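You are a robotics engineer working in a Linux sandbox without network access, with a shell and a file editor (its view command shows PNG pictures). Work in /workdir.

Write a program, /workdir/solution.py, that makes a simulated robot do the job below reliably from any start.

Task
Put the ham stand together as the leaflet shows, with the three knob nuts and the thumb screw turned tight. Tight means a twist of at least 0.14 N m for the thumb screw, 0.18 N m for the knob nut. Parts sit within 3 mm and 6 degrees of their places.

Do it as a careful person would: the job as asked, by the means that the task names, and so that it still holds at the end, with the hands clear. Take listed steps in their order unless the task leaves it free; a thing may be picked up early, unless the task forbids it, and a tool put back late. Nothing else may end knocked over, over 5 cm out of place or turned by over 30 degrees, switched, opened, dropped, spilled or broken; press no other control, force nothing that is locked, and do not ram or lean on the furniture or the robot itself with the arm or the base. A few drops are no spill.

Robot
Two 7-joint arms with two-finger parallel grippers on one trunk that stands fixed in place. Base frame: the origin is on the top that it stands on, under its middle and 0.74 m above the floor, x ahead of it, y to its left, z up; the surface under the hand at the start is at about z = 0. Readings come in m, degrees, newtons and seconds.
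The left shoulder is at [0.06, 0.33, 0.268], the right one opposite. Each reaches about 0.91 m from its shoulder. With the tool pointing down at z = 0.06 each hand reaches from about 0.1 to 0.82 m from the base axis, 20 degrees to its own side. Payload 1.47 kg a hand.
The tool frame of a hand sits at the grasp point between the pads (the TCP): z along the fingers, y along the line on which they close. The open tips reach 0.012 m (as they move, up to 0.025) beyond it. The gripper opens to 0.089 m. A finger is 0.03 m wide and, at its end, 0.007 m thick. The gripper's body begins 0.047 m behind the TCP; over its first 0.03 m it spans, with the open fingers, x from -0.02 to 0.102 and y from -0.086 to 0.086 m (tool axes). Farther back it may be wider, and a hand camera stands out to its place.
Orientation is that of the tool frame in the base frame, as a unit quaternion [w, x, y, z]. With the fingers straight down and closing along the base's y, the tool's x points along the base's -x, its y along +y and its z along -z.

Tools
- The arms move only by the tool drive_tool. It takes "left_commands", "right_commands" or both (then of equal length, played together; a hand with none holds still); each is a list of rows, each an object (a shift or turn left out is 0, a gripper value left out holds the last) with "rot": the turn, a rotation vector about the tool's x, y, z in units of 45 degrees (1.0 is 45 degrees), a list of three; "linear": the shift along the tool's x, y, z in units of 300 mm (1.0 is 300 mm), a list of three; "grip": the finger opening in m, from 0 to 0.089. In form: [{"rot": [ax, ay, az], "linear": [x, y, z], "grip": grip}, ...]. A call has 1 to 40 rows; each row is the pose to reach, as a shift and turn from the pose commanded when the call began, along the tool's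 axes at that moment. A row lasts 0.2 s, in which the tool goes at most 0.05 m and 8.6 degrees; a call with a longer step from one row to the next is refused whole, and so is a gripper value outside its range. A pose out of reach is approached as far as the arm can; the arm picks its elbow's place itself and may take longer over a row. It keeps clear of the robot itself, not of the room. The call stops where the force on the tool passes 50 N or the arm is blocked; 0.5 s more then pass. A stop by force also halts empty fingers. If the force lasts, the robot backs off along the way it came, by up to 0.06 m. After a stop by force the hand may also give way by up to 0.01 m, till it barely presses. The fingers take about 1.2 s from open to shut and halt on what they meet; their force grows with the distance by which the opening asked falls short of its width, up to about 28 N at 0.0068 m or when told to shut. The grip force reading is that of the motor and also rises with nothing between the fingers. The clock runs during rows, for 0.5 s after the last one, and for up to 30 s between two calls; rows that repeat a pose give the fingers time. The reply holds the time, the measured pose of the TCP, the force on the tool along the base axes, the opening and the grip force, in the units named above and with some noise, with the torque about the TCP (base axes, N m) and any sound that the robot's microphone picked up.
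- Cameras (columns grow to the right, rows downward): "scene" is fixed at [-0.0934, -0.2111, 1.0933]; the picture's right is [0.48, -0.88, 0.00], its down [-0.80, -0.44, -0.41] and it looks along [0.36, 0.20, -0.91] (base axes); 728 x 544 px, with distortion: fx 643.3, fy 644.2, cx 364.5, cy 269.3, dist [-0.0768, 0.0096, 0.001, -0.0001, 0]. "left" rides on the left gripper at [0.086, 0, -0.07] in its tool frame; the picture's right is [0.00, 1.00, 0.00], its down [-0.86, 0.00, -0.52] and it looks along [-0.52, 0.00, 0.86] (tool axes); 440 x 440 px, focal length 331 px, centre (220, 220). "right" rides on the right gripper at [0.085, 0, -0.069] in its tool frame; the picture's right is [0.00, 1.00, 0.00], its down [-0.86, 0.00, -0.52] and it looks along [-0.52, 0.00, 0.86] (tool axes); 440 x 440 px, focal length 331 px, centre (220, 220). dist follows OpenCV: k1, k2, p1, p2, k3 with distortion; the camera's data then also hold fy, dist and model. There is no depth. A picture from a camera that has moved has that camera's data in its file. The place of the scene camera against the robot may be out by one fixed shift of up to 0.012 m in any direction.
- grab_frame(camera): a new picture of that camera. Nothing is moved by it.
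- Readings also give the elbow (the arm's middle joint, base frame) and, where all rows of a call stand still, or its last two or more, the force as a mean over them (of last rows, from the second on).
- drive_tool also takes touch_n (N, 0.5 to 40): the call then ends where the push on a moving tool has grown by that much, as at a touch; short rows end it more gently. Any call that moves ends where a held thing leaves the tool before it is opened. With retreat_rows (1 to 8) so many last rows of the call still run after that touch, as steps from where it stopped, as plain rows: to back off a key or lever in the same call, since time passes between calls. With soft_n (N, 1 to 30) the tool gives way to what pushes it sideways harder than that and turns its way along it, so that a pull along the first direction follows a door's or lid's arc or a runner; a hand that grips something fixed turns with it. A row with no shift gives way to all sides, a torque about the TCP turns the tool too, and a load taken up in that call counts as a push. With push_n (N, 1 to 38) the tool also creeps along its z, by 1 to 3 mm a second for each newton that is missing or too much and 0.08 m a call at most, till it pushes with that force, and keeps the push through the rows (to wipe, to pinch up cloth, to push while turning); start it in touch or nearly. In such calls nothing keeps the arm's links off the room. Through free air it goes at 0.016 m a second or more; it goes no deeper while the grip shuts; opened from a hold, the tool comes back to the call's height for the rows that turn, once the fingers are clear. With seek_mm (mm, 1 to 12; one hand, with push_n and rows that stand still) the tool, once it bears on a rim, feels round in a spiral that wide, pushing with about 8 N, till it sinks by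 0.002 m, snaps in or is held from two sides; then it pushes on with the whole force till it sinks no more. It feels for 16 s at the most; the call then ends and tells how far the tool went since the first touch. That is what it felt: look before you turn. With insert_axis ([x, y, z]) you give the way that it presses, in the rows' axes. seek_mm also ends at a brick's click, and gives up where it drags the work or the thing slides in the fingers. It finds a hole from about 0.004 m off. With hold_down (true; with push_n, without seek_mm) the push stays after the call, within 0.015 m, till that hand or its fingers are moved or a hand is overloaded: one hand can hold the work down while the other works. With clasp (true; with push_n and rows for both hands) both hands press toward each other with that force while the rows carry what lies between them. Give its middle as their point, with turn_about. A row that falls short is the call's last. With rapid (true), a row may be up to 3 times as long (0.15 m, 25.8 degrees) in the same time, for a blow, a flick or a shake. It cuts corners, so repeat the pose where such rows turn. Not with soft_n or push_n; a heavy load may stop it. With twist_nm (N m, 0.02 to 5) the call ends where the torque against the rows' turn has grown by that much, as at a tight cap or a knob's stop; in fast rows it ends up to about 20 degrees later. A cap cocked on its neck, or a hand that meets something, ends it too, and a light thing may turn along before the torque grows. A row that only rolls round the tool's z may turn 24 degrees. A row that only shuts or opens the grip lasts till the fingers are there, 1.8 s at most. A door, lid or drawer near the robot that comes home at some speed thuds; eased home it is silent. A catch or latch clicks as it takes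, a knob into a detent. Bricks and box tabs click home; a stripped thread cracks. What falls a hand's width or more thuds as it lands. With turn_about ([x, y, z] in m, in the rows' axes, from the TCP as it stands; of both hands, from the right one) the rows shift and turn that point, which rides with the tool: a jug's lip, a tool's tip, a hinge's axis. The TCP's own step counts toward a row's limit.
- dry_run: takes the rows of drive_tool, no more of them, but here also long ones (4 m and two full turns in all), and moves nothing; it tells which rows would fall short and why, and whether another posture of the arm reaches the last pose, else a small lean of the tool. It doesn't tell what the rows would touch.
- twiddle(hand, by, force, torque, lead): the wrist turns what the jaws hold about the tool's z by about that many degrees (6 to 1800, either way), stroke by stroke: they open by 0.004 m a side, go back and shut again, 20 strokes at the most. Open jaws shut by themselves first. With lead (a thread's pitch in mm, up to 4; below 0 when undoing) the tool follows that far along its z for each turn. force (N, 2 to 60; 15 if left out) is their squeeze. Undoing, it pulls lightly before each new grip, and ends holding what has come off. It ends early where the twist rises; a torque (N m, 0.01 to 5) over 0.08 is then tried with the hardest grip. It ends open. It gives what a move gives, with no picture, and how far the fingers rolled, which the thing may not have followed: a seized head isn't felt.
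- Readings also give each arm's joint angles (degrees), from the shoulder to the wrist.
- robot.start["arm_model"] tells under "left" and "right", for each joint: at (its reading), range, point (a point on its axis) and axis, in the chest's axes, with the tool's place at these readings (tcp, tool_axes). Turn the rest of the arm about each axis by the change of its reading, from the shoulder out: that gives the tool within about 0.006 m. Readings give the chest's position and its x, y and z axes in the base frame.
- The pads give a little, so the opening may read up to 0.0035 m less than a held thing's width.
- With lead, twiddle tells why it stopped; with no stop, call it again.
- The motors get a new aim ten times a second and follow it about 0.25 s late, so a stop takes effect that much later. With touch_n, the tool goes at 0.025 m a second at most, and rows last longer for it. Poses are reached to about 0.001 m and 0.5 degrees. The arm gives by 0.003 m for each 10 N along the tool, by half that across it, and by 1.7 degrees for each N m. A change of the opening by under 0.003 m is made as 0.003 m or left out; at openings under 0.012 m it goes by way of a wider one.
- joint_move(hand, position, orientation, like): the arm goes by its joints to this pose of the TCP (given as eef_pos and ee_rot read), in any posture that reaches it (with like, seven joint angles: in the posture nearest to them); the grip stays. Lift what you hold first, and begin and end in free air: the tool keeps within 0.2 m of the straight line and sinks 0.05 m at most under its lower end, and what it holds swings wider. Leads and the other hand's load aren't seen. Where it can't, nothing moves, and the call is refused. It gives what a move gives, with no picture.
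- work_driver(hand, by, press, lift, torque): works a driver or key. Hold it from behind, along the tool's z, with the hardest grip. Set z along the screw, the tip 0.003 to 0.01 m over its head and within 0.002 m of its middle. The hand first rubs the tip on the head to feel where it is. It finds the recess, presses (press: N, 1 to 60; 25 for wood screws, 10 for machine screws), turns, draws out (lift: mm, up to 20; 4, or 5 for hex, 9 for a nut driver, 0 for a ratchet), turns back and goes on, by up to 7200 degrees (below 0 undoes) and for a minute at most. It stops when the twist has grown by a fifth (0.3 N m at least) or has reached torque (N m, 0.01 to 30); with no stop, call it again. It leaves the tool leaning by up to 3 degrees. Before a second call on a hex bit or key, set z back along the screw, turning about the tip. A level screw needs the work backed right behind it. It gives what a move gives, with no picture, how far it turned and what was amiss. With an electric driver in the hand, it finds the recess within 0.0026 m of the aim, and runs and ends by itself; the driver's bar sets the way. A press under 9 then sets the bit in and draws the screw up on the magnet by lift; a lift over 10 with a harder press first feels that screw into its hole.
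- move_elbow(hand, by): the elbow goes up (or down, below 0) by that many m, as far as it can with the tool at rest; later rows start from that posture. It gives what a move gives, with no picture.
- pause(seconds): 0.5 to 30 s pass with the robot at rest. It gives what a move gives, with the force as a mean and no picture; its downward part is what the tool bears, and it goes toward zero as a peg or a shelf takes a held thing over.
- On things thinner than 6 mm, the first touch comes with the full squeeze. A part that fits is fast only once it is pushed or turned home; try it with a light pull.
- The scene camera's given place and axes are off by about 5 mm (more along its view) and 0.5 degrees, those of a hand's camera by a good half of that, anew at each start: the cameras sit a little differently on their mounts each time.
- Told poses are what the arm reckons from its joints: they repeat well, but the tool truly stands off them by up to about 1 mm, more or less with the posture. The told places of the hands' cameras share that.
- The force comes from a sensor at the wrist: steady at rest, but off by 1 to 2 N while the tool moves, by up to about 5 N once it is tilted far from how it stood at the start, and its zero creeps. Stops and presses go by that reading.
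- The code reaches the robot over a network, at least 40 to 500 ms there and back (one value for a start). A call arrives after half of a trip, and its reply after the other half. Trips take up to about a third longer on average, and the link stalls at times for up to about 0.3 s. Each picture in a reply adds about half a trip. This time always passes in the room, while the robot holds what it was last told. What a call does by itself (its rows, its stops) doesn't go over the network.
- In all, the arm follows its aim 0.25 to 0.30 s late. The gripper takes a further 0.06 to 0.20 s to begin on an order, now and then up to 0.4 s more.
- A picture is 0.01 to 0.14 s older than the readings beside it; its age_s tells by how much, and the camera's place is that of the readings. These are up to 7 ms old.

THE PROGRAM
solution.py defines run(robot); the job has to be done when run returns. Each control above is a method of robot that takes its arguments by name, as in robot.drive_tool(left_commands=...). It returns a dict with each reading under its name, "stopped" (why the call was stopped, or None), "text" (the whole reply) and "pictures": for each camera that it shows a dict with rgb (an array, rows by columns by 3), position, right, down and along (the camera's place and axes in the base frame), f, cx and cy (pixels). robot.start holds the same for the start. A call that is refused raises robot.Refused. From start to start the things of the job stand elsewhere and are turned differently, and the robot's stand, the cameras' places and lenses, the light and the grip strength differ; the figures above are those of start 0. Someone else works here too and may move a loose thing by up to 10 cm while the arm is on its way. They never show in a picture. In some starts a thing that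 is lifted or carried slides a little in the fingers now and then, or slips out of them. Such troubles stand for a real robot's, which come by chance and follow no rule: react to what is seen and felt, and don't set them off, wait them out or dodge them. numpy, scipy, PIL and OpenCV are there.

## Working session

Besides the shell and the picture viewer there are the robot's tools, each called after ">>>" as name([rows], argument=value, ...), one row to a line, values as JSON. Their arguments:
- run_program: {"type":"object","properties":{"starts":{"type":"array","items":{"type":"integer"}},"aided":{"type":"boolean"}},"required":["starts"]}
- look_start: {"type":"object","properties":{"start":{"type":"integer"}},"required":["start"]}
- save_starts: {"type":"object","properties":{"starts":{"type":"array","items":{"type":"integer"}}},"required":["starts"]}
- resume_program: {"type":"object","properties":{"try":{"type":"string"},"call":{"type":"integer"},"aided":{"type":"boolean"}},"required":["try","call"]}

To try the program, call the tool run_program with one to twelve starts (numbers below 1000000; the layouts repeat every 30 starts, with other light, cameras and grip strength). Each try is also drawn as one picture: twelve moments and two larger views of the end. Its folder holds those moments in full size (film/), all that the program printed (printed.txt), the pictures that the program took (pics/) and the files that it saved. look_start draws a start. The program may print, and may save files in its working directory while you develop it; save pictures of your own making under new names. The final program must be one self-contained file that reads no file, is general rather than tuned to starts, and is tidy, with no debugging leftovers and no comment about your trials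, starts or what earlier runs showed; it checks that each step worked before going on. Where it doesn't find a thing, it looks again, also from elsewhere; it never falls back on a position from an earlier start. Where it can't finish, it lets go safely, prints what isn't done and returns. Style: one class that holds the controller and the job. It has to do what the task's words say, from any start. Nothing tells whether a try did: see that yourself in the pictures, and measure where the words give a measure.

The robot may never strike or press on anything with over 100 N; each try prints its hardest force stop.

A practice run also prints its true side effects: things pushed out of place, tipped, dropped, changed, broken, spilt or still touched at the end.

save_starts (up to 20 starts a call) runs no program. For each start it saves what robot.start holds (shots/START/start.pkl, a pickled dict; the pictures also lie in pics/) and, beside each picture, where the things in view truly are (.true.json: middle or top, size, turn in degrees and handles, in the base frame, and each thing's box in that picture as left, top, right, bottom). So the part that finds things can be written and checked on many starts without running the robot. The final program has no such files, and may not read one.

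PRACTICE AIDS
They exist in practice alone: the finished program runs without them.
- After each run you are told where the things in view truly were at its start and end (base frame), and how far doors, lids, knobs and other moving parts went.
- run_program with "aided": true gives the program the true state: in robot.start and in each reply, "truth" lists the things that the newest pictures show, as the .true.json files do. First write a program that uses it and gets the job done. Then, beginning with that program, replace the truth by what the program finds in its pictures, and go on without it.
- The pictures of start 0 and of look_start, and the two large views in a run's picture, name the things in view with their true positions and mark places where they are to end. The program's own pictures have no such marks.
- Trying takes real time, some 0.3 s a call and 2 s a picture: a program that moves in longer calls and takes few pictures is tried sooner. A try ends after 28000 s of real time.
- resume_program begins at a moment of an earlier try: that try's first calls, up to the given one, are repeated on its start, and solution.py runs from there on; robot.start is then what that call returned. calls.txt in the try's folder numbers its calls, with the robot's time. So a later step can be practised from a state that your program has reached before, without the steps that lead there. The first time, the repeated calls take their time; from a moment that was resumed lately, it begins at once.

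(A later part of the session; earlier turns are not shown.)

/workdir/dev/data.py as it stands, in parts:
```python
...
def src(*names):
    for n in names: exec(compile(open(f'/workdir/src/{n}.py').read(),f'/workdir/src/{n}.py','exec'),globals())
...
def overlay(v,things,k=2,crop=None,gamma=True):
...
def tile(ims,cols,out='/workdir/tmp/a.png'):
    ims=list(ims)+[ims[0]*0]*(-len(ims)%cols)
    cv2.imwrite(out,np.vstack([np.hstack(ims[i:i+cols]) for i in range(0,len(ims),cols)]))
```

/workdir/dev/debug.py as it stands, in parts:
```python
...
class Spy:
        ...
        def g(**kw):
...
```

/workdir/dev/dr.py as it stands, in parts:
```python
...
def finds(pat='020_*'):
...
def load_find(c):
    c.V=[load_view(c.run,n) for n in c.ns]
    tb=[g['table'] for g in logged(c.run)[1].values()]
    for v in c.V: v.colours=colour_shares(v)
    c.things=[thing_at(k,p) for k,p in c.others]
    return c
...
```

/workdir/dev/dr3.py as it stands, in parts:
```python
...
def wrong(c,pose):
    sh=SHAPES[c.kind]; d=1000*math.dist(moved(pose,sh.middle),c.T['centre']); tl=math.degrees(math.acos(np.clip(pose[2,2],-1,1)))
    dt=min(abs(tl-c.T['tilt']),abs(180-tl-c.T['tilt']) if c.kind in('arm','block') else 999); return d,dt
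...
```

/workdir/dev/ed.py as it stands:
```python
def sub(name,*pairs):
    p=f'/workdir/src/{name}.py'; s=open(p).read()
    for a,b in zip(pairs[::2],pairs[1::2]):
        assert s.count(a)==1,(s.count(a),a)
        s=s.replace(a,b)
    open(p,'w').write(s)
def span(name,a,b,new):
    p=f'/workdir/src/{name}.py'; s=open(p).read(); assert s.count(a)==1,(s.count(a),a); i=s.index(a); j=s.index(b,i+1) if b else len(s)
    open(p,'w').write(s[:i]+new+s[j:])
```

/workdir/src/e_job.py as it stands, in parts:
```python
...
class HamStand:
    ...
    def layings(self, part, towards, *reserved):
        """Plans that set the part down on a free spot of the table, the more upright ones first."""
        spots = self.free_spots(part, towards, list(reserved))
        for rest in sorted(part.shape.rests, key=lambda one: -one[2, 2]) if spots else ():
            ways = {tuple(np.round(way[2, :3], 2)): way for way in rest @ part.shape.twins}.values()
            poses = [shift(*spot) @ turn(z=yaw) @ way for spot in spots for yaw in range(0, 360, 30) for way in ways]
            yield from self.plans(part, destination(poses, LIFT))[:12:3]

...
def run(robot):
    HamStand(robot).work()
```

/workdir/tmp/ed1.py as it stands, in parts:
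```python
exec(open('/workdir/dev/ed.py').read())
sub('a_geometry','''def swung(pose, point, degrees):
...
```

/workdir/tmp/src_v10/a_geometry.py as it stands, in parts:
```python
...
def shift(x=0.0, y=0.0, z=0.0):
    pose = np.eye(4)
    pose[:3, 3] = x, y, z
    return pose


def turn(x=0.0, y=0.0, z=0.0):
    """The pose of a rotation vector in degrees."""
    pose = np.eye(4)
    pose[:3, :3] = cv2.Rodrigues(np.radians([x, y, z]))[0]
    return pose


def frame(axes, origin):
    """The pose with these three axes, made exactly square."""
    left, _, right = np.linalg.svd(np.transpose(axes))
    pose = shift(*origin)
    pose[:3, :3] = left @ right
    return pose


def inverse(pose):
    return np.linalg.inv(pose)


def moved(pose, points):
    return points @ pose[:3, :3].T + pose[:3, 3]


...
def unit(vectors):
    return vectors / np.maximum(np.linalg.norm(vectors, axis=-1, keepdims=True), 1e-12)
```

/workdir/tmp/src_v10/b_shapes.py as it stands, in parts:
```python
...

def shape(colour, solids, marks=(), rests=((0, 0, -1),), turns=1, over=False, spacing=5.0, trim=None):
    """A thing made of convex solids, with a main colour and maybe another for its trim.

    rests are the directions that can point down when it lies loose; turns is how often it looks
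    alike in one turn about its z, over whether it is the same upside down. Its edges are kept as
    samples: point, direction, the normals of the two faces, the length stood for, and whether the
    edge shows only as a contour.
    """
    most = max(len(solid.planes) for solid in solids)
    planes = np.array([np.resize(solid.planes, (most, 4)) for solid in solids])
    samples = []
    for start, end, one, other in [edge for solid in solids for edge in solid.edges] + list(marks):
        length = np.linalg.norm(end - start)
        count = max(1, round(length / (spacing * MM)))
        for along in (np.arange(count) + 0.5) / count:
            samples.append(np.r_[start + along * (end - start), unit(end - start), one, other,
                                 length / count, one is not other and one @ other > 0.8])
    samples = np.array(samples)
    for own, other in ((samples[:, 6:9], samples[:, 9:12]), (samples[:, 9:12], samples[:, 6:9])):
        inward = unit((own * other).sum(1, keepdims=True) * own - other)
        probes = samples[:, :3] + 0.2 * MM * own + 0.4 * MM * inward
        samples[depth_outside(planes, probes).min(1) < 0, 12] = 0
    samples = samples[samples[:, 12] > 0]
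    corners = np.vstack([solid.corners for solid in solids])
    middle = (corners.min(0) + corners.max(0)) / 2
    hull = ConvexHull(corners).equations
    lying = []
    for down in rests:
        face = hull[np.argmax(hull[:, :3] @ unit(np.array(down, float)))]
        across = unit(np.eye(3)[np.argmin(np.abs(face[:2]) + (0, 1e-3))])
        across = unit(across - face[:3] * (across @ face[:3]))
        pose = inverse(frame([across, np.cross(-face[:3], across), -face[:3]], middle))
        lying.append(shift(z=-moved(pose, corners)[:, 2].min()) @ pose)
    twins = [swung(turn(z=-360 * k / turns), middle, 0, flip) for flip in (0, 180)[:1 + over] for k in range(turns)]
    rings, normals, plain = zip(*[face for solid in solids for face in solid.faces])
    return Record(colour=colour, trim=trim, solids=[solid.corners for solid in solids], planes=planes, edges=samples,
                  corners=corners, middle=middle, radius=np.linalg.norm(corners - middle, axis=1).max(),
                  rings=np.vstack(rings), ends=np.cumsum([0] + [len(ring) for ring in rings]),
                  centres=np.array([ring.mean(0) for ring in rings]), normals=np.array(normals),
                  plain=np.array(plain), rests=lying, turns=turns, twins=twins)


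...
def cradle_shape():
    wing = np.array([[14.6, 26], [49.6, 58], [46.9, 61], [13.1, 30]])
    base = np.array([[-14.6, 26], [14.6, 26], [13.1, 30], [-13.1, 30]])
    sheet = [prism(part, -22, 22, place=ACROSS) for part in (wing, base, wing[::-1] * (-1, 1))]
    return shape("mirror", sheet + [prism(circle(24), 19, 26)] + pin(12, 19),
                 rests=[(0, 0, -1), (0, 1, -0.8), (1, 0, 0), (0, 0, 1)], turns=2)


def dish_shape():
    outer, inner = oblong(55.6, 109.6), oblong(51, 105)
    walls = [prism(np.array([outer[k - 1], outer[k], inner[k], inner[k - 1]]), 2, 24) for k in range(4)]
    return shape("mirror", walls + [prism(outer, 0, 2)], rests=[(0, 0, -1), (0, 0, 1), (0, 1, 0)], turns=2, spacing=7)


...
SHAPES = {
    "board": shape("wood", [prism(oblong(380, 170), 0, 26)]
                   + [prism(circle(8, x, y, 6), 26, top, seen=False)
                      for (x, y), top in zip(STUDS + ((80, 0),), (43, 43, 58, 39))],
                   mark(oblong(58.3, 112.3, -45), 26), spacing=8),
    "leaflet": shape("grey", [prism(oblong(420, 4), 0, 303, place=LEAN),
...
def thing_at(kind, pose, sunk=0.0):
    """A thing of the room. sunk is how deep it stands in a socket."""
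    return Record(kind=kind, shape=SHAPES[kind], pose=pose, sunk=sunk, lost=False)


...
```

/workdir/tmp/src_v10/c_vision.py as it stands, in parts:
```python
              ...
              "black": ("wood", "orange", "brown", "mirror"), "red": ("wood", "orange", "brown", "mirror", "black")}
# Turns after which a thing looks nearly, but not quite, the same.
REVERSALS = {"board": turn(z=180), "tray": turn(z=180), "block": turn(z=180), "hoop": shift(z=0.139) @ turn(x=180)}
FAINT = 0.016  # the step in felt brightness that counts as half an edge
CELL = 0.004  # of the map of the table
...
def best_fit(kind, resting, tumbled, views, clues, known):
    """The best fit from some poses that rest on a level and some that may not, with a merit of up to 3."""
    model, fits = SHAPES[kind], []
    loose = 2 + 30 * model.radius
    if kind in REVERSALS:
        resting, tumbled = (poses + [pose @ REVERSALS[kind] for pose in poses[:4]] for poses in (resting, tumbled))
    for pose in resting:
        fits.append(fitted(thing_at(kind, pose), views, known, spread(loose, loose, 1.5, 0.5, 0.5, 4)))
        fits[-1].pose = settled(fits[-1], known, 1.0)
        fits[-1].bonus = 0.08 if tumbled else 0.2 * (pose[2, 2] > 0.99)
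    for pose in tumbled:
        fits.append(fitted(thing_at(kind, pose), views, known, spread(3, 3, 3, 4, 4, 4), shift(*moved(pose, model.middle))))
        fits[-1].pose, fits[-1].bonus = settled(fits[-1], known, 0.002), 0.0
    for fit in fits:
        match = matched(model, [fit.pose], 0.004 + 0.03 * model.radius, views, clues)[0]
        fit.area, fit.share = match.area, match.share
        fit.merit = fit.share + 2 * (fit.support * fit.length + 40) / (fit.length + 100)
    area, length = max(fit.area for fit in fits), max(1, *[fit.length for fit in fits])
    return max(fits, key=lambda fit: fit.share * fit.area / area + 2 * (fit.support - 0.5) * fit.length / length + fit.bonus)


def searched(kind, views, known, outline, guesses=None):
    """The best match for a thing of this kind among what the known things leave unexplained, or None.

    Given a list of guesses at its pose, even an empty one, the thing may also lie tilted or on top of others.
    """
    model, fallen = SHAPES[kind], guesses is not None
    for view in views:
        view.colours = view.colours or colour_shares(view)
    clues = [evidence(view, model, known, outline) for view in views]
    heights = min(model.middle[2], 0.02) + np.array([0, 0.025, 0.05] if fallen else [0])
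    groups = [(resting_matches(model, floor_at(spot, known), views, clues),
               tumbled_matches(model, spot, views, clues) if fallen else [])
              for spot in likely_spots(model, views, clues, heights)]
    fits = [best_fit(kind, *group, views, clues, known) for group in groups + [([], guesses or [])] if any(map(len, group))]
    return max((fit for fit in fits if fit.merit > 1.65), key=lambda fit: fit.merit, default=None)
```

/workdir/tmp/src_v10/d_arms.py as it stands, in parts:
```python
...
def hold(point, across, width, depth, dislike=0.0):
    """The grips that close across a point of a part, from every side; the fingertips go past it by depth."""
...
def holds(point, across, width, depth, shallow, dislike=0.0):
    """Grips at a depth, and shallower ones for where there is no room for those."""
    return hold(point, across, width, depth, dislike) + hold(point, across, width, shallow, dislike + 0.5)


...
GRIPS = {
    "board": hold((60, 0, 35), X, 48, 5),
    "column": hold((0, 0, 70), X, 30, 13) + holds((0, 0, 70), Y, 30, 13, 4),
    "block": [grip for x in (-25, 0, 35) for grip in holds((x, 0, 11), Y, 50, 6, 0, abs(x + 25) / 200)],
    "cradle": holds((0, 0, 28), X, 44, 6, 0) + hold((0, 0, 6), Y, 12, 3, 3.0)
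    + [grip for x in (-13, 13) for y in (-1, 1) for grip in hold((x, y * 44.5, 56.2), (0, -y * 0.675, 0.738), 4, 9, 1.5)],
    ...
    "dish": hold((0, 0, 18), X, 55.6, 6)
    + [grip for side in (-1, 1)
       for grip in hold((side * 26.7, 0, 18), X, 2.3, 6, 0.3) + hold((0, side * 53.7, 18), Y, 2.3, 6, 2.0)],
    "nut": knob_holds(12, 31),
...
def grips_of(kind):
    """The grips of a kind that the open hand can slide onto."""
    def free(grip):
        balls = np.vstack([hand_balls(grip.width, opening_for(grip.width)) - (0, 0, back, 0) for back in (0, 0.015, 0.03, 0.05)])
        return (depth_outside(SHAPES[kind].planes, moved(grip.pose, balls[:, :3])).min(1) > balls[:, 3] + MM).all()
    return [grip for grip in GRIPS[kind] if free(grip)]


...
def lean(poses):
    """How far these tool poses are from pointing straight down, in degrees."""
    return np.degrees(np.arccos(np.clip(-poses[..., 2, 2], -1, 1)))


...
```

```bash
cd /workdir; export OMP_NUM_THREADS=1 OPENBLAS_NUM_THREADS=1; cat > dev/dr8.py <<'E'
# logged result of each find against the truth
exec(open("/workdir/dev/dr3.py").read().split("\nif __name__")[0])
C=finds(sys.argv[1]); n=0
for j,c in enumerate(C):
    if c.kind=='board': continue
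    if not c.ok: print(j,c.run[9:],c.i,c.kind,'NOT FOUND',c.T and (np.round(np.array(c.T['centre'])*1000).tolist(),c.T['tilt'])); continue
    if not c.T: print(j,c.run[9:],c.i,c.kind,'no truth'); continue
    d,t=wrong(c,c.pose); n+=1
    if d>3.5 or t>6: print(j,c.run[9:],c.i,c.kind,'d%.1f t%.0f'%(d,t),np.round(np.array(c.T['centre'])*1000).tolist(),c.T['tilt'])
print(n,'of',len(C))
E
python3 dev/dr8.py '029_*'
```

```text
7 300 105 screw NOT FOUND ([1748.0, 324.0, -723.0], 90)
11 302 21 nut NOT FOUND ([-1371.0, -911.0, -730.0], 180)
18 302 117 dish d8.7 t0 [483.0, -115.0, 28.0] 90
19 302 118 dish d24.5 t67 [458.0, -53.0, 28.0] 90
21 302 121 dish d7.0 t0 [485.0, -116.0, 28.0] 90
28 305 105 hoop d11.3 t0 [94.0, 12.0, 11.0] 90
32 307 23 nut no truth
33 307 26 nut no truth
39 307 103 arm d4.5 t0 [255.0, 525.0, 67.0] 0
45 308 31 block no truth
46 308 46 nut d694.7 t3 [752.0, -46.0, 16.0] 90
47 308 48 nut NOT FOUND ([752.0, -46.0, 16.0], 90)
56 312 50 block no truth
61 312 126 hoop d24.3 t0 [188.0, 163.0, 37.0] 90
66 318 47 nut no truth
68 318 56 nut no truth
81 323 45 nut no truth
124 of 135
```

```bash
cd /workdir; export OMP_NUM_THREADS=1 OPENBLAS_NUM_THREADS=1; cat > dev/dr9.py <<'E'
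# pictures of finds with the logged pose
exec(open("/workdir/dev/dr3.py").read().split("\nif __name__")[0])
C=finds(sys.argv[1]); ims=[]
for j in map(int,sys.argv[2:]):
    c=load_find(C[j]); pose=c.pose if c.ok else c.prior; t=thing_at(c.kind,pose); R=220
    for k in range(3):
        if k<len(c.V):
            v=c.V[k]; im=overlay(v,[t],1,(moved(pose,t.shape.middle),R)).copy(); im=cv2.resize(im,(264,264))
        else: im=np.zeros((264,264,3),np.uint8)
        cv2.putText(im,str(j),(3,12),0,.5,(0,255,255)); ims.append(im)
tile(ims,6)
E
python3 dev/dr9.py '029_*' 18 19 21 28 61 46 39 47
```

```text
(no output)
```

View /workdir/tmp/a.png

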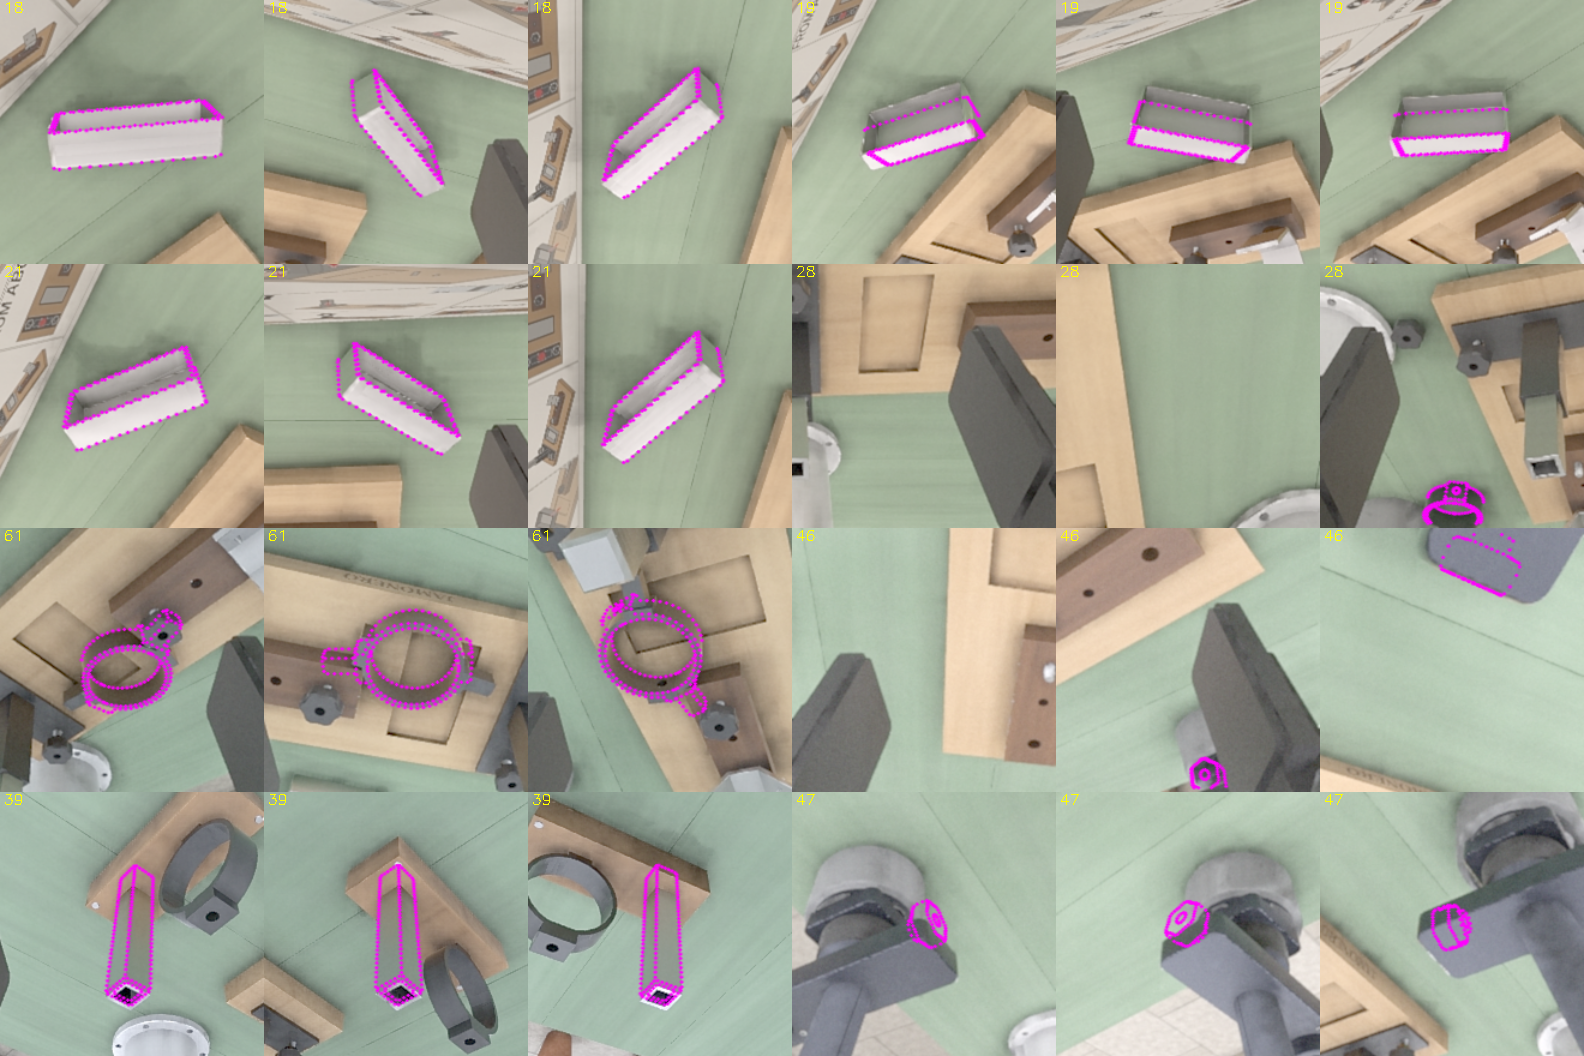

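```bash
cd /workdir; ls runs/*/dbg.txt | wc -l; for f in runs/0[12]*/dbg.txt; do if grep -q "grasp cradle.*w 0.012" $f; then echo "## $f"; grep -E "!!|-- |found|== STEP" $f | sed -n '/STEP swivel/,/STEP square/p' | grep -v "== STEP\|-- find" | cut -c1-100 | head -24; fi; done 2>/dev/null | head -150
```

```text
109
## runs/022_start151/dbg.txt
-- grasp cradle right lean 15 > 15 w 0.044
-- DROP cradle way 2/15
!! TROUBLE slipped (on purpose)
   found True [133.0, -747.0, 20.0] err [0.2, 0.1, -0.3] yaw0 tilt 54/54
-- grasp cradle right lean 31 > 62 w 0.004
-- DROP cradle way 11/13
!! TROUBLE slipped (on purpose)
   found True [272.0, -512.0, 30.0] 
-- DRAG cradle [272.0, -512.0, 30.0] by [-27.0, -65.0, 0.0]
   found True [249.0, -571.0, 30.0] err [-0.4, 0.5, -0.5] yaw-1 tilt 180/180
-- DRAGGED cradle [-24.0, -60.0, 0.0] of [-27.0, -65.0, 0.0]
-- grasp cradle right lean 45 > 45 w 0.012
!! TROUBLE the cradle is not seen in the fingers
   found True [247.0, -576.0, 22.0] err [-0.5, 0.4, 0.0] yaw-84 tilt 90/90
-- grasp cradle right lean 45 > 61 w 0.004
## runs/029_start325/dbg.txt
-- grasp cradle left lean 0 > 0 w 0.044
-- DROP cradle way 2/11
!! TROUBLE slipped (on purpose)
   found True [303.0, -142.0, 53.0] err [-0.1, 1.0, -1.6] yaw1 tilt 0/0
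-- grasp cradle left lean 0 > 0 w 0.044
-- DROP cradle way 7/9
!! TROUBLE slipped (on purpose)
   found True [287.0, 80.0, 56.0] err [-0.0, 1.4, -0.5] yaw0 tilt 180/180
-- grasp cradle left lean 45 > 45 w 0.012
!! TROUBLE the cradle slipped out of the fingers
   found True [289.0, 78.0, 56.0] err [-0.5, 1.1, -0.5] yaw-0 tilt 180/180
-- grasp cradle left lean 45 > 45 w 0.012
!! TROUBLE the cradle is not seen in the fingers
   found True [288.0, 89.0, 65.0] err [0.3, 0.5, 0.3] yaw-0 tilt 153/154
-- grasp cradle right lean 33 > 30 w 0.012
!! TROUBLE the fingers did not get hold of the cradle
   found True [289.0, 82.0, 63.0] err [0.2, -0.5, -1.1] yaw-0 tilt 158/158
!! TROUBLE the cradle is hemmed in
-- grasp cradle left lean 23 > 45 w 0.012
!! TROUBLE the cradle is not seen in the fingers
   found True [291.0, 56.0, 56.0] err [-0.8, 0.2, -0.5] yaw-1 tilt 180/180
-- grasp cradle left lean 60 > 30 w 0.012
!! TROUBLE the fingers did not get hold of the cradle
   found True [290.0, 65.0, 56.0] err [-0.6, 0.3, -0.5] yaw-0 tilt 180/180
```

```bash
cd /workdir; cat > dev/nt.py <<'E'
# the last 'above' of each set_in, and whether a touch ended it
import glob,re,collections
out=collections.defaultdict(list)
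for f in sorted(glob.glob('/workdir/runs/02[1-9]*/dbg.txt')):
    step=None; last=None; touched=False
    for l in open(f):
        if l.startswith('== STEP'): step=l[8:].split(' after')[0]; last=None; touched=False
        if 'feel<set_in' in l: touched=touched or 'stopped' in l
        if l.startswith('   above'): last=eval(l[8:])
        if 'fingers<release' in l and last is not None:
            out[step].append((last[2],touched,f[14:26])); last=None
for k,v in out.items():
    v.sort(); print(k,len(v),'no touch:',[(a,c) for a,b,c in v if not b],'lowest',[a for a,b,c in v[:5]])
E
python3 dev/nt.py
```

```text
column 53 no touch: [] lowest [-2.5, -0.9, -0.7, -0.7, -0.5]
first knob nut 51 no touch: [(-5.9, '022_start157')] lowest [-5.9, 5.8, 6.1, 6.3, 6.3]
second knob nut 58 no touch: [] lowest [6.1, 6.4, 7.1, 7.4, 7.5]
cradle block 56 no touch: [] lowest [-3.4, -2.7, -0.3, -0.3, -0.2]
third knob nut 50 no touch: [(-5.5, '022_start174')] lowest [-5.5, -2.0, 5.4, 6.0, 7.2]
square arm 52 no touch: [(-4.1, '029_start328'), (-3.3, '029_start312'), (-1.2, '028_start299')] lowest [-4.1, -4.0, -3.3, -2.6, -2.1]
swivel cradle 47 no touch: [(-1.6, '023_start206'), (-0.8, '024_start236')] lowest [-2.0, -1.8, -1.8, -1.7, -1.6]
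hoop 45 no touch: [(-4.0, '029_start312'), (-1.1, '028_start299'), (-0.6, '029_start305'), (-0.5, '022_start154'), (-0.3, '023_start202'), (-0.2, '029_start308')] lowest [-4.0, -1.1, -1.0, -0.9, -0.8]
thumb screw 38 no touch: [] lowest [7.3, 7.3, 7.6, 7.6, 7.7]
drip dish 37 no touch: [(-0.8, '023_start195'), (-0.3, '024_start215')] lowest [-4.6, -3.2, -2.9, -2.3, -1.4]
```

```bash
cd /workdir; for d in runs/02[3478]_*; do [ -f $d/printed.txt ] && echo "$(basename $d): $(grep -v "put together" $d/printed.txt | sed 's/^[a-z ]*: //' | sed 's/slipped out of the fingers/SLIP/; s/^the //' | tr '\n' ';' | cut -c1-260)"; done
```

```text
023_start187: block is not where it was;
023_start193: 
023_start195: column is not where it was;screw SLIP;
023_start196: first knob nut does not get tight;
023_start198: right hand fell short of a pose: out of reach;right hand fell short of a pose: out of reach;right hand fell short of a pose: out of reach;first knob nut does not get tight;row 1 steps farther than a row can; nothing moved;right hand fell short of a pose: out o
023_start200: nut SLIP;cradle SLIP;
023_start202: second knob nut does not get tight;second knob nut does not get tight;second knob nut does not get tight;second knob nut does not get tight;second knob nut does not get tight;second knob nut does not get tight;square arm did not go in;
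023_start203: 
023_start206: second knob nut does not get tight;second knob nut does not get tight;
023_start207: right hand fell short of a pose: out of reach;no grip fits the nut;right hand fell short of a pose: out of reach;right hand fell short of a pose: out of reach;no grip fits the nut;right hand fell short of a pose: out of reach;right hand fell short of a pose: o
023_start208: column is not where it was;second knob nut does not get tight;second knob nut does not get tight;second knob nut does not get tight;second knob nut does not get tight;second knob nut does not get tight;second knob nut does not get tight;second knob nut does no
023_start209: right hand fell short of a pose: out of reach;right hand fell short of a pose: out of reach;right hand fell short of a pose: out of reach;right hand fell short of a pose: out of reach;right hand fell short of a pose: out of reach;right hand fell short of a pos
024_start210: 
024_start215: no grip fits the block;no grip fits the block;
024_start216: dish SLIP;column SLIP;column is not where it was;screw is not seen in the fingers;screw SLIP;22));                ~~~~~~~~~~^^^^^^^^^^^^^^^^^^^^^^^^^^^^^^^^^^^^^^^^^^^^^^^^;  File "solution.py", line 1044, in drive;    self.call("drive_tool", **{self.hand + "_
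024_start217: block is not where it was;dish SLIP;
024_start226: nut is not seen in the fingers;
024_start228: dish is not where it was;left hand fell short of a pose: out of reach;
024_start232: block SLIP;
024_start235: block is not where it was;column SLIP;cradle SLIP;screw SLIP;thumb screw did not go in;thumb screw did not go in;thumb screw did not go in;thumb screw did not go in;thumb screw did not go in;FAILED thumb screw;
024_start236: there is no free way for the right hand;
024_start237: nut is not where it was;arm SLIP;
024_start238: right hand fell short of a pose: stopped in row 7 (right hand): the force on the tool passed its limit at 50 N (the readings are from after the stop); the commanded pose is now the measured one;right hand fell short of a pose: stopped in row 7 (right hand): th
024_start239: block is not where it was;
027_start244: 
027_start246: block is not where it was;block SLIP;
027_start247: 
027_start249: 
027_start250: 
027_start254: 
027_start257: left hand fell short of a pose: out of reach;arm SLIP;arm is not where it was;arm is not where it was;
027_start259: nut SLIP;
027_start261: 
027_start263: 
027_start265: block is not where it was;block SLIP;nut SLIP;
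027_start268: nut SLIP;
028_start270: tightened with 0.34 N m;tightened with 0.33 N m;tightened with 0.38 N m;tightened with 0.38 N m;LOOSEN thumb screw [0.0, 0.01, 0.0, 0.01, 0.01, 0.01, 0.2, 0.23, 0.24, 0.25, 0.23, 0.21, 0.18, 0.15];LOOSEN third knob nut [0.13, 0.07, 0.18, 0.2, 0.36, 0.42, 0.3, 
028_start271: tightened with 0.27 N m;tightened with 0.23 N m;nut SLIP;tightened with 0.23 N m;tightened with 0.31 N m;dish SLIP;dish SLIP;dish SLIP;LOOSEN thumb screw [0.0, -0.02, 0.0, 0.0, -0.01, 0.0, 0.24, 0.23, 0.24, 0.24, 0.21, 0.19, 0.18, 0.15];LOOSEN third knob nut [
028_start272: nut SLIP;tightened with 0.31 N m;nut SLIP;nut SLIP;tightened with 0.26 N m;nut SLIP;nut SLIP;tightened with 0.27 N m;tightened with 0.27 N m;LOOSEN thumb screw [0.0, 0.0, -0.01, 0.0, 0.01, 0.04, 0.25, 0.23, 0.24, 0.23, 0.2, 0.2, 0.18, 0.16];LOOSEN third knob n
028_start275: right hand fell short of a pose: out of reach;right hand fell short of a pose: out of reach;tightened with 0.38 N m;tightened with 0.33 N m;no grip fits the block;no grip fits the block;tightened with 0.31 N m;tightened with 0.26 N m;LOOSEN thumb screw [0.01, 
028_start278: tightened with 0.53 N m;first knob nut is tight but not down on its seat;tightened with 0.31 N m;tightened with 0.36 N m;tightened with 0.38 N m;tightened with 0.32 N m;LOOSEN thumb screw [0.0, 0.0, 0.02, 0.0, 0.01, 0.01, 0.25, 0.23, 0.25, 0.22, 0.2, 0.18, 0.1
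028_start281: tightened with 0.40 N m;tightened with 0.34 N m;tightened with 0.40 N m;cradle SLIP;tightened with 0.29 N m;LOOSEN thumb screw [-0.01, 0.0, 0.0, 0.01, 0.01, 0.02, 0.24, 0.24, 0.24, 0.23, 0.22, 0.2, 0.17, 0.14];LOOSEN third knob nut [0.31, 0.41, 0.4, 0.22, 0.24
028_start282: tightened with 0.30 N m;tightened with 0.30 N m;tightened with 0.25 N m;tightened with 0.25 N m;LOOSEN thumb screw [0.0, 0.0, 0.0, 0.0, 0.01, 0.02, 0.23, 0.24, 0.24, 0.24, 0.23, 0.21, 0.18, 0.17];LOOSEN third knob nut [0.2, 0.3, 0.36, 0.4, 0.38, 0.35, 0.12, 0.
028_start286: tightened with 0.29 N m;tightened with 0.21 N m;tightened with 0.32 N m;screw SLIP;tightened with 0.35 N m;LOOSEN thumb screw [0.0, 0.0, 0.0, 0.0, 0.0, 0.01, 0.21, 0.24, 0.24, 0.23, 0.22, 0.2, 0.18, 0.16];LOOSEN third knob nut [0.2, 0.06, 0.13, 0.09, 0.16, 0.2
028_start288: tightened with 0.35 N m;tightened with 0.27 N m;tightened with 0.32 N m;fingers do not get down round the thumb screw;tightened with 0.41 N m;LOOSEN thumb screw [0.0, 0.01, 0.01, 0.0, 0.01, 0.01, 0.2, 0.23, 0.25, 0.25, 0.23, 0.21, 0.19, 0.17];LOOSEN third knob
028_start294: tightened with 0.28 N m;tightened with 0.30 N m;tightened with 0.27 N m;tightened with 0.39 N m;dish SLIP;LOOSEN thumb screw [0.0, -0.01, 0.0, 0.0, 0.0, 0.0, 0.17, 0.23, 0.24, 0.24, 0.22, 0.21, 0.2, 0.17];LOOSEN third knob nut [0.17, 0.16, 0.13, 0.15, 0.11, 0.
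028_start297: tightened with 0.35 N m;tightened with 0.33 N m;tightened with 0.24 N m;tightened with 0.28 N m;LOOSEN thumb screw [0.01, 0.01, 0.0, 0.01, 0.0, 0.02, 0.22, 0.25, 0.25, 0.24, 0.24, 0.22, 0.19, 0.17];LOOSEN third knob nut [0.2, 0.21, 0.3, 0.28, 0.33, 0.29, 0.29,
028_start299: tightened with 0.32 N m;tightened with 0.34 N m;tightened with 0.26 N m;arm SLIP;tightened with 0.31 N m;LOOSEN thumb screw [0.0, 0.0, 0.0, 0.0, 0.01, 0.01, 0.18, 0.24, 0.25, 0.24, 0.24, 0.22, 0.2, 0.18];LOOSEN third knob nut [0.27, 0.21, 0.18, 0.2, 0.13, 0.11
```

```bash
cd /workdir; cat dev/cov.py dev/cov.sh; cat dev/fake.py
```

```text
# recovery planning on random landing poses
exec(open('/workdir/dev/fake.py').read().split("if __name__")[0])
import copy,io,traceback
LAY=[n for n in range(30) if n not in (9,17,19,21)]
def ready(n):
    f=Fake(n); f.get_ready(STEPS[0]); return f
def case(seed):
    rng=np.random.default_rng(seed); n=int(rng.choice(LAY)); k=int(rng.choice([0,1,3,4,5,5,6,7,8,9,9]))
    f=ready(n)
    for st in STEPS[:k]: f.enlist(st,f.parts(st.kind)[0],0); f.done.add(st.name)
    st=STEPS[k]; p=f.parts(st.kind)[0]; home=p.pose[:3,3].copy(); seat=f.seat(st)[:3,3]; sh=p.shape
    for _ in range(500):
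        u=rng.uniform(0,1.1); xy=(home+u*(seat-home))[:2]+rng.normal(size=2)*.04; r=int(rng.integers(len(sh.rests)))
        if seed>=1000:
            a=min(f.arms.values(),key=lambda a:math.dist(a.shoulder[:2],home[:2])); b=rng.uniform(-100,100); xy=a.shoulder[:2]+rng.uniform(.09,.24)*np.array([math.cos(math.radians(b)),math.sin(math.radians(b))])
        P=shift(*floor_at(np.r_[xy,0],f.things(p)))@turn(z=rng.uniform(0,360))@sh.rests[r]@sh.twins[rng.integers(len(sh.twins))]
        pts=moved(P,sh.edges[:,:3])+(0,0,.0005)
        if all(depth_outside(t.shape.planes,moved(inverse(t.pose),pts)).min()>0 and depth_outside(sh.planes,moved(inverse(P)@t.pose,t.shape.edges[:,:3] if len(t.shape.edges) else t.shape.corners)).min()>-.0006 for t in f.things(p)): break
    p.pose=P; p.sunk=0; f.ev=[]; f.t=0
    return f,st,p,f'{seed} L{n} {st.kind}{k} rest{r} {np.round(moved(P,sh.middle)*1000).astype(int).tolist()}'
if __name__=='__main__':
    for seed in eval(sys.argv[1]):
        t=time.time()
        with contextlib.redirect_stdout(io.StringIO()) as o:
            f,st,p,tag=case(seed)
            try: ok=f.mount(st)
            except Exception: ok=traceback.format_exc()[-300:]
        msgs=[l.split(': ')[-1] for l in o.getvalue().splitlines()]
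        print('OK ' if ok is True else f'BAD {ok}',tag,f'cpu{time.time()-t:.0f}',' '.join(f.ev),[f'{len(list(g))}x{m}' for m,g in itertools.groupby(msgs)] or '',flush=True)
#!/bin/bash
cd /workdir; export OMP_NUM_THREADS=1 OPENBLAS_NUM_THREADS=1; timeout 570 python3 dev/cov.py "list($1)[::2]" > tmp/c0.txt 2>&1 & timeout 570 python3 dev/cov.py "list($1)[1::2]" > tmp/c1.txt 2>&1; wait; cat tmp/c0.txt tmp/c1.txt | wc -l;  cat tmp/c0.txt tmp/c1.txt | grep -E "${2:-BAD|DRAG|x[a-z]|table.*table|IK}" | sed 's/xno grip fits the [a-z]*/ng/' | sort -k4,5 | cut -c1-190
# offline planning test: kinematic robot, perfect sight
exec(open('/workdir/dev/data.py').read()); src('a_geometry','b_shapes','c_vision','d_arms','e_job')
def layout(n):
    for d in SURVEYS:
        if int(d.split('start')[1])%30==n: return survey(d)[2]
    T={}
    for c in('scene','left','right'):
        j=json.load(open(f'/workdir/shots/{n}/pics/000_{c}.true.json')); j=j if isinstance(j,list) else j['things']
        for t in j: T[(t['name'],tuple(t['centre']))]=t
    return list(T.values())
class Kin:
    Refused=KeyError
    def __init__(s,st): s.start=dict(st)
    def put(s,h,P):
        f=s.f; x,y,z,w=Rotation.from_matrix(P[:3,:3]).as_quat(); f.state[h+'_eef_pos']=P[:3,3]; f.state[h+'_ee_rot']=[w,x,y,z]; f.state[h+'_joint angles']=postures(f.arms[h],P[None])[0][0]
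    def joint_move(s,**k): s.put(k['hand'],quatpose(k['position'],k['orientation'])); s.f.t+=4; return s.f.state
    def move_elbow(s,**k): return s.f.state
    def pause(s,**k): return s.f.state
    def drive_tool(s,**k):
        f=s.f; h=f.hand; f.state['stopped']=None; f.t+=.8
        base=f.tool(); last=base; rows=k[h+'_commands']; assert 1<=len(rows)<=40; Ps=[]
        for r in rows:
            P=base@shift(*np.array(r['linear'])*.3)@turn(*np.array(r['rot'])*45); d,a=apart(last,P); rv=rotation_vector(inverse(last)@P)
            assert d<=.05 and (a<=8.6 or (a<=24 and np.hypot(*rv[:2])<1)),(d,a); last=P; f.t+=.2; Ps.append(P)
            if 'grip' in r: f.state[h+'_width']=r['grip']+(0.011 if r['grip']>0 else .002)*(r['grip']<f.state[h+'_width']-.005 and len(rows)==1); f.t+=.7*(d<1e-6 and a<1e-3)
        if 'twist_nm' in k and f.nst>3: f.state['stopped']='twist'
        f.nst+='twist_nm' in k
        if 'touch_n' in k and f.held and k['touch_n']==2.5: last=shift(z=.006)@last
        q,st=postures(f.arms[h],np.array(Ps)); err=np.abs(forward(f.arms[h],q)[0]-np.array(Ps)).max()
        if err>.001: f.ev.append(f'!IK{err*1000:.0f}')
        s.put(h,last); return f.state
class Fake(HamStand):
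    def __init__(s,n):
        st=pickle.load(open(f'/workdir/shots/{n}/start.pkl','rb')); r=Kin(st); r.f=s; super().__init__(r); s.n=n; s.t=0; s.ev=[]; s.nst=0
        s.j=[i for i,d in enumerate(SURVEYS) if int(d.split('start')[1])%30==n][0]
    def look(s): return Record(told=s.tool())
    def tighten(s,*a): super().tighten(*a); return True
    def straighten(s,b): return True
    def take_stock(s,views):
        K,_=pickle.load(open(f'/workdir/tmp/known{s.j}.pkl','rb')); s.outline=np.array([[-.1,-.9],[.75,-.9],[.75,.9],[-.1,.9]]); n=0
        for k,P in K[3:]:
            t=thing_at(k,P); n+=k=="nut"; t.pose=shift(*P[:3,3])@turn(z=heading(P)) if k in RACK else settled(t,[],1)
            if k in RACK: t.pose[2,3]=RACK[k][2,3]; t.sunk=.03
            if k=='board': s.mounted['board']=t
            elif k in('leaflet','tray','rack'): s.fixtures.append(t)
            elif k!='nut' or n<4: s.loose.append(t)
        return True
    def sighted(s,t,*a,**k): return t.pose
    def sight_held(s,v): pass
    def find(s,t): s.ev.append('FIND'+t.kind); t.lost=False
    def drag(s,p):
        st=s.way_out(p); s.ev.append('DRAG'+p.kind); super().drag(p); p.pose=shift(*st)@p.pose
        if p.kind=='block' and abs(p.pose[2,2])<.5 and abs(unit(st)@p.pose[:3,2])>.6: p.pose=shift(*floor_at(moved(p.pose,p.shape.middle),s.things(p)))@turn(z=heading(p.pose))
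    def sight_seat(s,*a): pass
    def check(s,*a): return True
    def grasp(s,part,plan):
        s.ev.append(f"{part.kind[:3]}:{plan.hand[0]}{lean(part.pose@plan.grip.pose):.0f}"+(f"w{plan.grip.width*1000:.0f}" if part.kind in('dish','cradle') else '')); super().grasp(part,plan)
        if part.kind=='board': s.ev[-1]+='(%.0f,%.0f)'%tuple(apart(part.pose,plan.pose)*np.array([1000,1]))
    def set_in(s,step,way):
        s.ev[-1]+=f">{lean(s.seats(step).poses[way]@s.held.grip.pose):.0f}"; super().set_in(step,way); s.note(s.held,s.seats(step).poses[way]); s.held.grip.pose=inverse(s.held.pose)@s.tool()
    def put_down(s,pose): s.ev[-1]+=f">table{math.degrees(math.acos(min(1,pose[2,2]))):.0f}"; super().put_down(pose); 
    def screw_down(s,step):
        hand,arc=s.arc(step,s.seat(step),s.things(s.mounted[step.name])); s.ev[-1]+=f"/{hand[0]}{7.5*(len(arc)-1):.0f}"; s.nst=0; s.mounted[step.name].pose=shift(z=.007)@s.mounted[step.name].pose; super().screw_down(step)
if __name__=='__main__':
    for n in eval(sys.argv[1]):
        if n in (9,17,19,21): continue
        t=time.time(); f=Fake(n); f.work(); print(n,f'{f.t:.0f}s cpu{time.time()-t:.0f}',' '.join(f.ev),flush=True)
```

```bash
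cd /workdir; export OMP_NUM_THREADS=1 OPENBLAS_NUM_THREADS=1; cp -r src tmp/src_v11; python3 - <<'E'
exec(open('dev/ed.py').read())
sub('b_shapes',
'''def shape(colour, solids, marks=(), rests=((0, 0, -1),), turns=1, over=False, spacing=5.0, trim=None):
    """A thing made of convex solids, with a main colour and maybe another for its trim.

    rests are the directions that can point down when it lies loose; turns is how often it looks
    alike in one turn about its z, over whether it is the same upside down. Its edges are kept as
    samples: point, direction, the normals of the two faces, the length stood for, and whether the
    edge shows only as a contour.
    """
''','''def lying(corners, down):
    """The pose of a thing with these corners that stands on the level, its middle over the origin, with this direction down."""
    across = np.eye(3)[np.argmin(np.abs(down[:2]) + (0, 1e-3))]
    across = unit(across - down * (across @ down))
    pose = inverse(frame([across, np.cross(-down, across), -down], (corners.min(0) + corners.max(0)) / 2))
    return shift(z=-moved(pose, corners)[:, 2].min()) @ pose


def shape(colour, solids, marks=(), rests=((0, 0, -1),), turns=1, over=False, spacing=5.0, trim=None, brinks=()):
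    """A thing made of convex solids, with a main colour and maybe another for its trim.

    rests are the directions that can point down when it lies loose, brinks those from which it tips
    over into a more upright rest; turns is how often it looks alike in one turn about its z, over
    whether it is the same upside down. Its edges are kept as samples: point, direction, the normals
    of the two faces, the length stood for, and whether the edge shows only as a contour.
    """
''',
'''    hull = ConvexHull(corners).equations
    lying = []
    for down in rests:
        face = hull[np.argmax(hull[:, :3] @ unit(np.array(down, float)))]
        across = unit(np.eye(3)[np.argmin(np.abs(face[:2]) + (0, 1e-3))])
        across = unit(across - face[:3] * (across @ face[:3]))
        pose = inverse(frame([across, np.cross(-face[:3], across), -face[:3]], middle))
        lying.append(shift(z=-moved(pose, corners)[:, 2].min()) @ pose)
''','''    hull = ConvexHull(corners).equations[:, :3]
    rests = [lying(corners, hull[np.argmax(hull @ down)]) for down in rests]
''',
'''plain=np.array(plain), rests=lying, turns=turns, twins=twins)''',
'''plain=np.array(plain), turns=turns, twins=twins,
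                  rests=rests, brinks=[lying(corners, unit(np.array(down))) for down in brinks])''',
'''(1, 0, 0), (0, 0, 1)], turns=2)''','''(1, 0, 0), (0, 0, 1)], turns=2, brinks=[(0, 1, -0.01)])''',
'''rests=[(0, 0, -1), (0, 0, 1), (0, 1, 0)], turns=2, spacing=7)''','''rests=[(0, 0, -1), (0, 0, 1), (1, 0, 0), (0, 1, 0)],
                 turns=2, spacing=7)''')
sub('e_job','''sorted(part.shape.rests, key=lambda one: -one[2, 2]) if spots''','''sorted(part.shape.rests + part.shape.brinks, key=lambda one: -one[2, 2]) if spots''')
E
cat > dev/g1.py <<'E'
exec(open('/workdir/dev/data.py').read()); src('a_geometry','b_shapes','c_vision','d_arms')
def avail(kind,r):
    return sorted({(round(g.width*1000),round(float(lean(SHAPES[kind].rests[r]@g.pose)))) for g in grips_of(kind) if lean(SHAPES[kind].rests[r]@g.pose)<70 and abs((SHAPES[kind].rests[r]@g.pose)[2,1])<.7})
for r in range(4): print(r,avail('dish',r))
for z,d in((21,3),(21,4),(20,4),(20,5),(22,4),(22,5),(21,5)):
    GRIPS['dish']=hold((0,53.7,z),Y,2.3,d); grips_of.cache_clear(); print(z,d,avail('dish',2),avail('dish',0))
E
python3 dev/g1.py
```

```text
column 53 no touch: [] lowest [-2.5, -0.9, -0.7, -0.7, -0.5]
first knob nut 51 no touch: [(-5.9, '022_start157')] lowest [-5.9, 5.8, 6.1, 6.3, 6.3]
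second knob nut 58 no touch: [] lowest [6.1, 6.4, 7.1, 7.4, 7.5]
cradle block 56 no touch: [] lowest [-3.4, -2.7, -0.3, -0.3, -0.2]
third knob nut 50 no touch: [(-5.5, '022_start174')] lowest [-5.5, -2.0, 5.4, 6.0, 7.2]
square arm 52 no touch: [(-4.1, '029_start328'), (-3.3, '029_start312'), (-1.2, '028_start299')] lowest [-4.1, -4.0, -3.3, -2.6, -2.1]
swivel cradle 47 no touch: [(-1.6, '023_start206'), (-0.8, '024_start236')] lowest [-2.0, -1.8, -1.8, -1.7, -1.6]
hoop 45 no touch: [(-4.0, '029_start312'), (-1.1, '028_start299'), (-0.6, '029_start305'), (-0.5, '022_start154'), (-0.3, '023_start202'), (-0.2, '029_start308')] lowest [-4.0, -1.1, -1.0, -0.9, -0.8]
thumb screw 38 no touch: [] lowest [7.3, 7.3, 7.6, 7.6, 7.7]
drip dish 37 no touch: [(-0.8, '023_start195'), (-0.3, '024_start215')] lowest [-4.6, -3.2, -2.9, -2.3, -1.4]
0 [(2, 0), (2, 15), (2, 30), (2, 45), (2, 60), (56, 0), (56, 15), (56, 30), (56, 45), (56, 60)]
1 [(56, 0), (56, 15), (56, 30), (56, 45)]
2 [(2, 60)]
3 [(2, 30), (2, 45), (2, 60), (56, 30), (56, 45), (56, 60)]
21 3 [(2, 45), (2, 60)] [(2, 0), (2, 15), (2, 30), (2, 45)]
21 4 [(2, 60)] [(2, 0), (2, 15), (2, 30)]
20 4 [(2, 60)] [(2, 0), (2, 15), (2, 30)]
20 5 [(2, 60)] [(2, 0), (2, 15), (2, 30)]
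22 4 [(2, 45), (2, 60)] [(2, 0), (2, 15), (2, 30), (2, 45)]
22 5 [(2, 60)] [(2, 0), (2, 15), (2, 30)]
21 5 [(2, 60)] [(2, 0), (2, 15), (2, 30)]
```

```bash
cd /workdir; export OMP_NUM_THREADS=1 OPENBLAS_NUM_THREADS=1; mv dev/nt.py dev/touches.py; rm -rf dev/__pycache__; python3 - <<'E'
exec(open('dev/ed.py').read())
sub('d_arms','''    + [grip for side in (-1, 1)
       for grip in hold((side * 26.7, 0, 18), X, 2.3, 6, 0.3) + hold((0, side * 53.7, 18), Y, 2.3, 6, 2.0)],''',
'''    + [grip for side in (-1, 1)
       for grip in hold((side * 26.7, 0, 18), X, 2.3, 6, 0.3) + holds((0, side * 53.7, 18), Y, 2.3, 6, 0, 2.0)],''')
sub('c_vision','''REVERSALS = {"board": turn(z=180), "tray": turn(z=180), "block": turn(z=180), "hoop": shift(z=0.139) @ turn(x=180)}
''','''REVERSALS = {"board": turn(z=180), "tray": turn(z=180), "block": turn(z=180)}
RING_TURNS = [shift(z=0.0695) @ turn(x=angle) @ shift(z=-0.0695) for angle in range(0, 360, 10)]
''',
'''    return max((fit for fit in fits if fit.merit > 1.65), key=lambda fit: fit.merit, default=None)''',
'''    best = max((fit for fit in fits if fit.merit > 1.65), key=lambda fit: fit.merit, default=None)
    return best_fit(kind, [], best.pose @ RING_TURNS, views, clues, known) if best and kind == "hoop" else best''',
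'''# Turns after which a thing looks nearly, but not quite, the same.''','''# Turns after which a thing, or the hoop, looks nearly but not quite the same.''',
'''fits[-1].bonus = 0.08 if tumbled else''','''fits[-1].bonus = 0.08 if len(tumbled) else''')
E
python3 dev/g1.py | head -4; cat > dev/dr10.py <<'E'
# searches anew, for these kinds
exec(open("/workdir/dev/dr3.py").read().split("\nif __name__")[0])
C=finds(sys.argv[1])
for j,c in enumerate(C):
    if c.kind not in sys.argv[2].split(',') or not c.T: continue
    load_find(c); t0=time.time(); r=searched(c.kind,c.V,c.things,c.outline,[c.prior])
    print(j,c.kind,c.T['tilt'],len(c.V),'%.0fs'%(time.time()-t0),'was d%.1f t%.0f'%wrong(c,c.pose) if c.ok else 'was none','now d%.1f t%.0f'%wrong(c,r.pose)+' s%.2f sh%.2f'%(r.support,r.share) if r else 'none',flush=True)
E
python3 dev/dr10.py '029_*' hoop > tmp/h.txt & python3 dev/dr10.py '029_*' dish > tmp/d.txt; wait; cat tmp/h.txt tmp/d.txt
```

```text
0 [(2, 0), (2, 15), (2, 30), (2, 45), (2, 60), (56, 0), (56, 15), (56, 30), (56, 45), (56, 60)]
1 [(56, 0), (56, 15), (56, 30), (56, 45)]
2 [(2, 60)]
3 [(2, 30), (2, 45), (2, 60), (56, 30), (56, 45), (56, 60)]
4 hoop 10 3 20s was d0.9 t0 now d0.9 t0 s0.83 sh0.71
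5 hoop 102 3 20s was d0.3 t0 now d0.3 t0 s0.81 sh0.68
16 hoop 70 3 20s was d0.6 t0 now d0.6 t0 s0.76 sh0.66
28 hoop 90 3 19s was d11.3 t0 now d5.5 t0 s0.86 sh0.87
29 hoop 90 3 20s was d0.8 t0 now d0.9 t0 s0.79 sh0.74
40 hoop 103 3 21s was d0.7 t0 now d0.7 t0 s0.80 sh0.62
41 hoop 103 3 21s was d0.7 t0 now d0.7 t0 s0.81 sh0.80
51 hoop 90 3 19s was d1.1 t0 now d1.1 t0 s0.79 sh0.78
52 hoop 90 3 20s was d1.4 t0 now d1.4 t0 s0.72 sh0.60
60 hoop 90 3 19s was d0.5 t0 now d0.5 t0 s0.77 sh0.58
61 hoop 90 3 22s was d24.3 t0 now d0.3 t0 s0.78 sh0.37
63 hoop 90 3 23s was d0.8 t0 now d0.7 t0 s0.70 sh0.66
76 hoop 103 3 18s was d1.3 t0 now d1.3 t0 s0.79 sh0.54
77 hoop 90 3 20s was d1.2 t0 now d1.2 t0 s0.78 sh0.53
86 hoop 90 3 21s was d0.3 t0 now d0.3 t0 s0.78 sh0.74
87 hoop 90 3 22s was d0.4 t0 now d0.4 t0 s0.78 sh0.69
112 hoop 0 3 20s was d0.5 t0 now d0.5 t0 s0.86 sh0.70
113 hoop 90 3 18s was d0.9 t0 now d0.9 t0 s0.81 sh0.77
121 hoop 18 3 19s was d1.4 t0 now d1.4 t0 s0.82 sh0.77
122 hoop 103 3 22s was d1.5 t0 now d1.4 t0 s0.82 sh0.55
123 hoop 90 3 20s was d0.7 t0 now d0.7 t0 s0.78 sh0.65
8 dish 15 3 12s was d1.2 t0 now d1.2 t0 s0.88 sh0.95
9 dish 0 3 11s was d1.2 t0 now d1.2 t0 s0.88 sh0.98
17 dish 90 3 11s was d2.2 t0 now d0.5 t0 s0.77 sh0.97
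18 dish 90 3 8s was d8.7 t0 now d1.4 t0 s0.76 sh0.93
19 dish 90 3 12s was d24.5 t67 now d24.5 t67 s0.76 sh0.67
20 dish 90 3 11s was d3.4 t0 now d1.5 t0 s0.76 sh0.88
21 dish 90 3 6s was d7.0 t0 now d2.2 t0 s0.76 sh0.91
89 dish 166 3 12s was d0.9 t1 now d0.9 t1 s0.85 sh0.95
124 dish 0 3 12s was d0.4 t0 now d0.4 t0 s0.85 sh0.96
125 dish 26 3 11s was d0.5 t0 now d0.5 t0 s0.89 sh0.88
```

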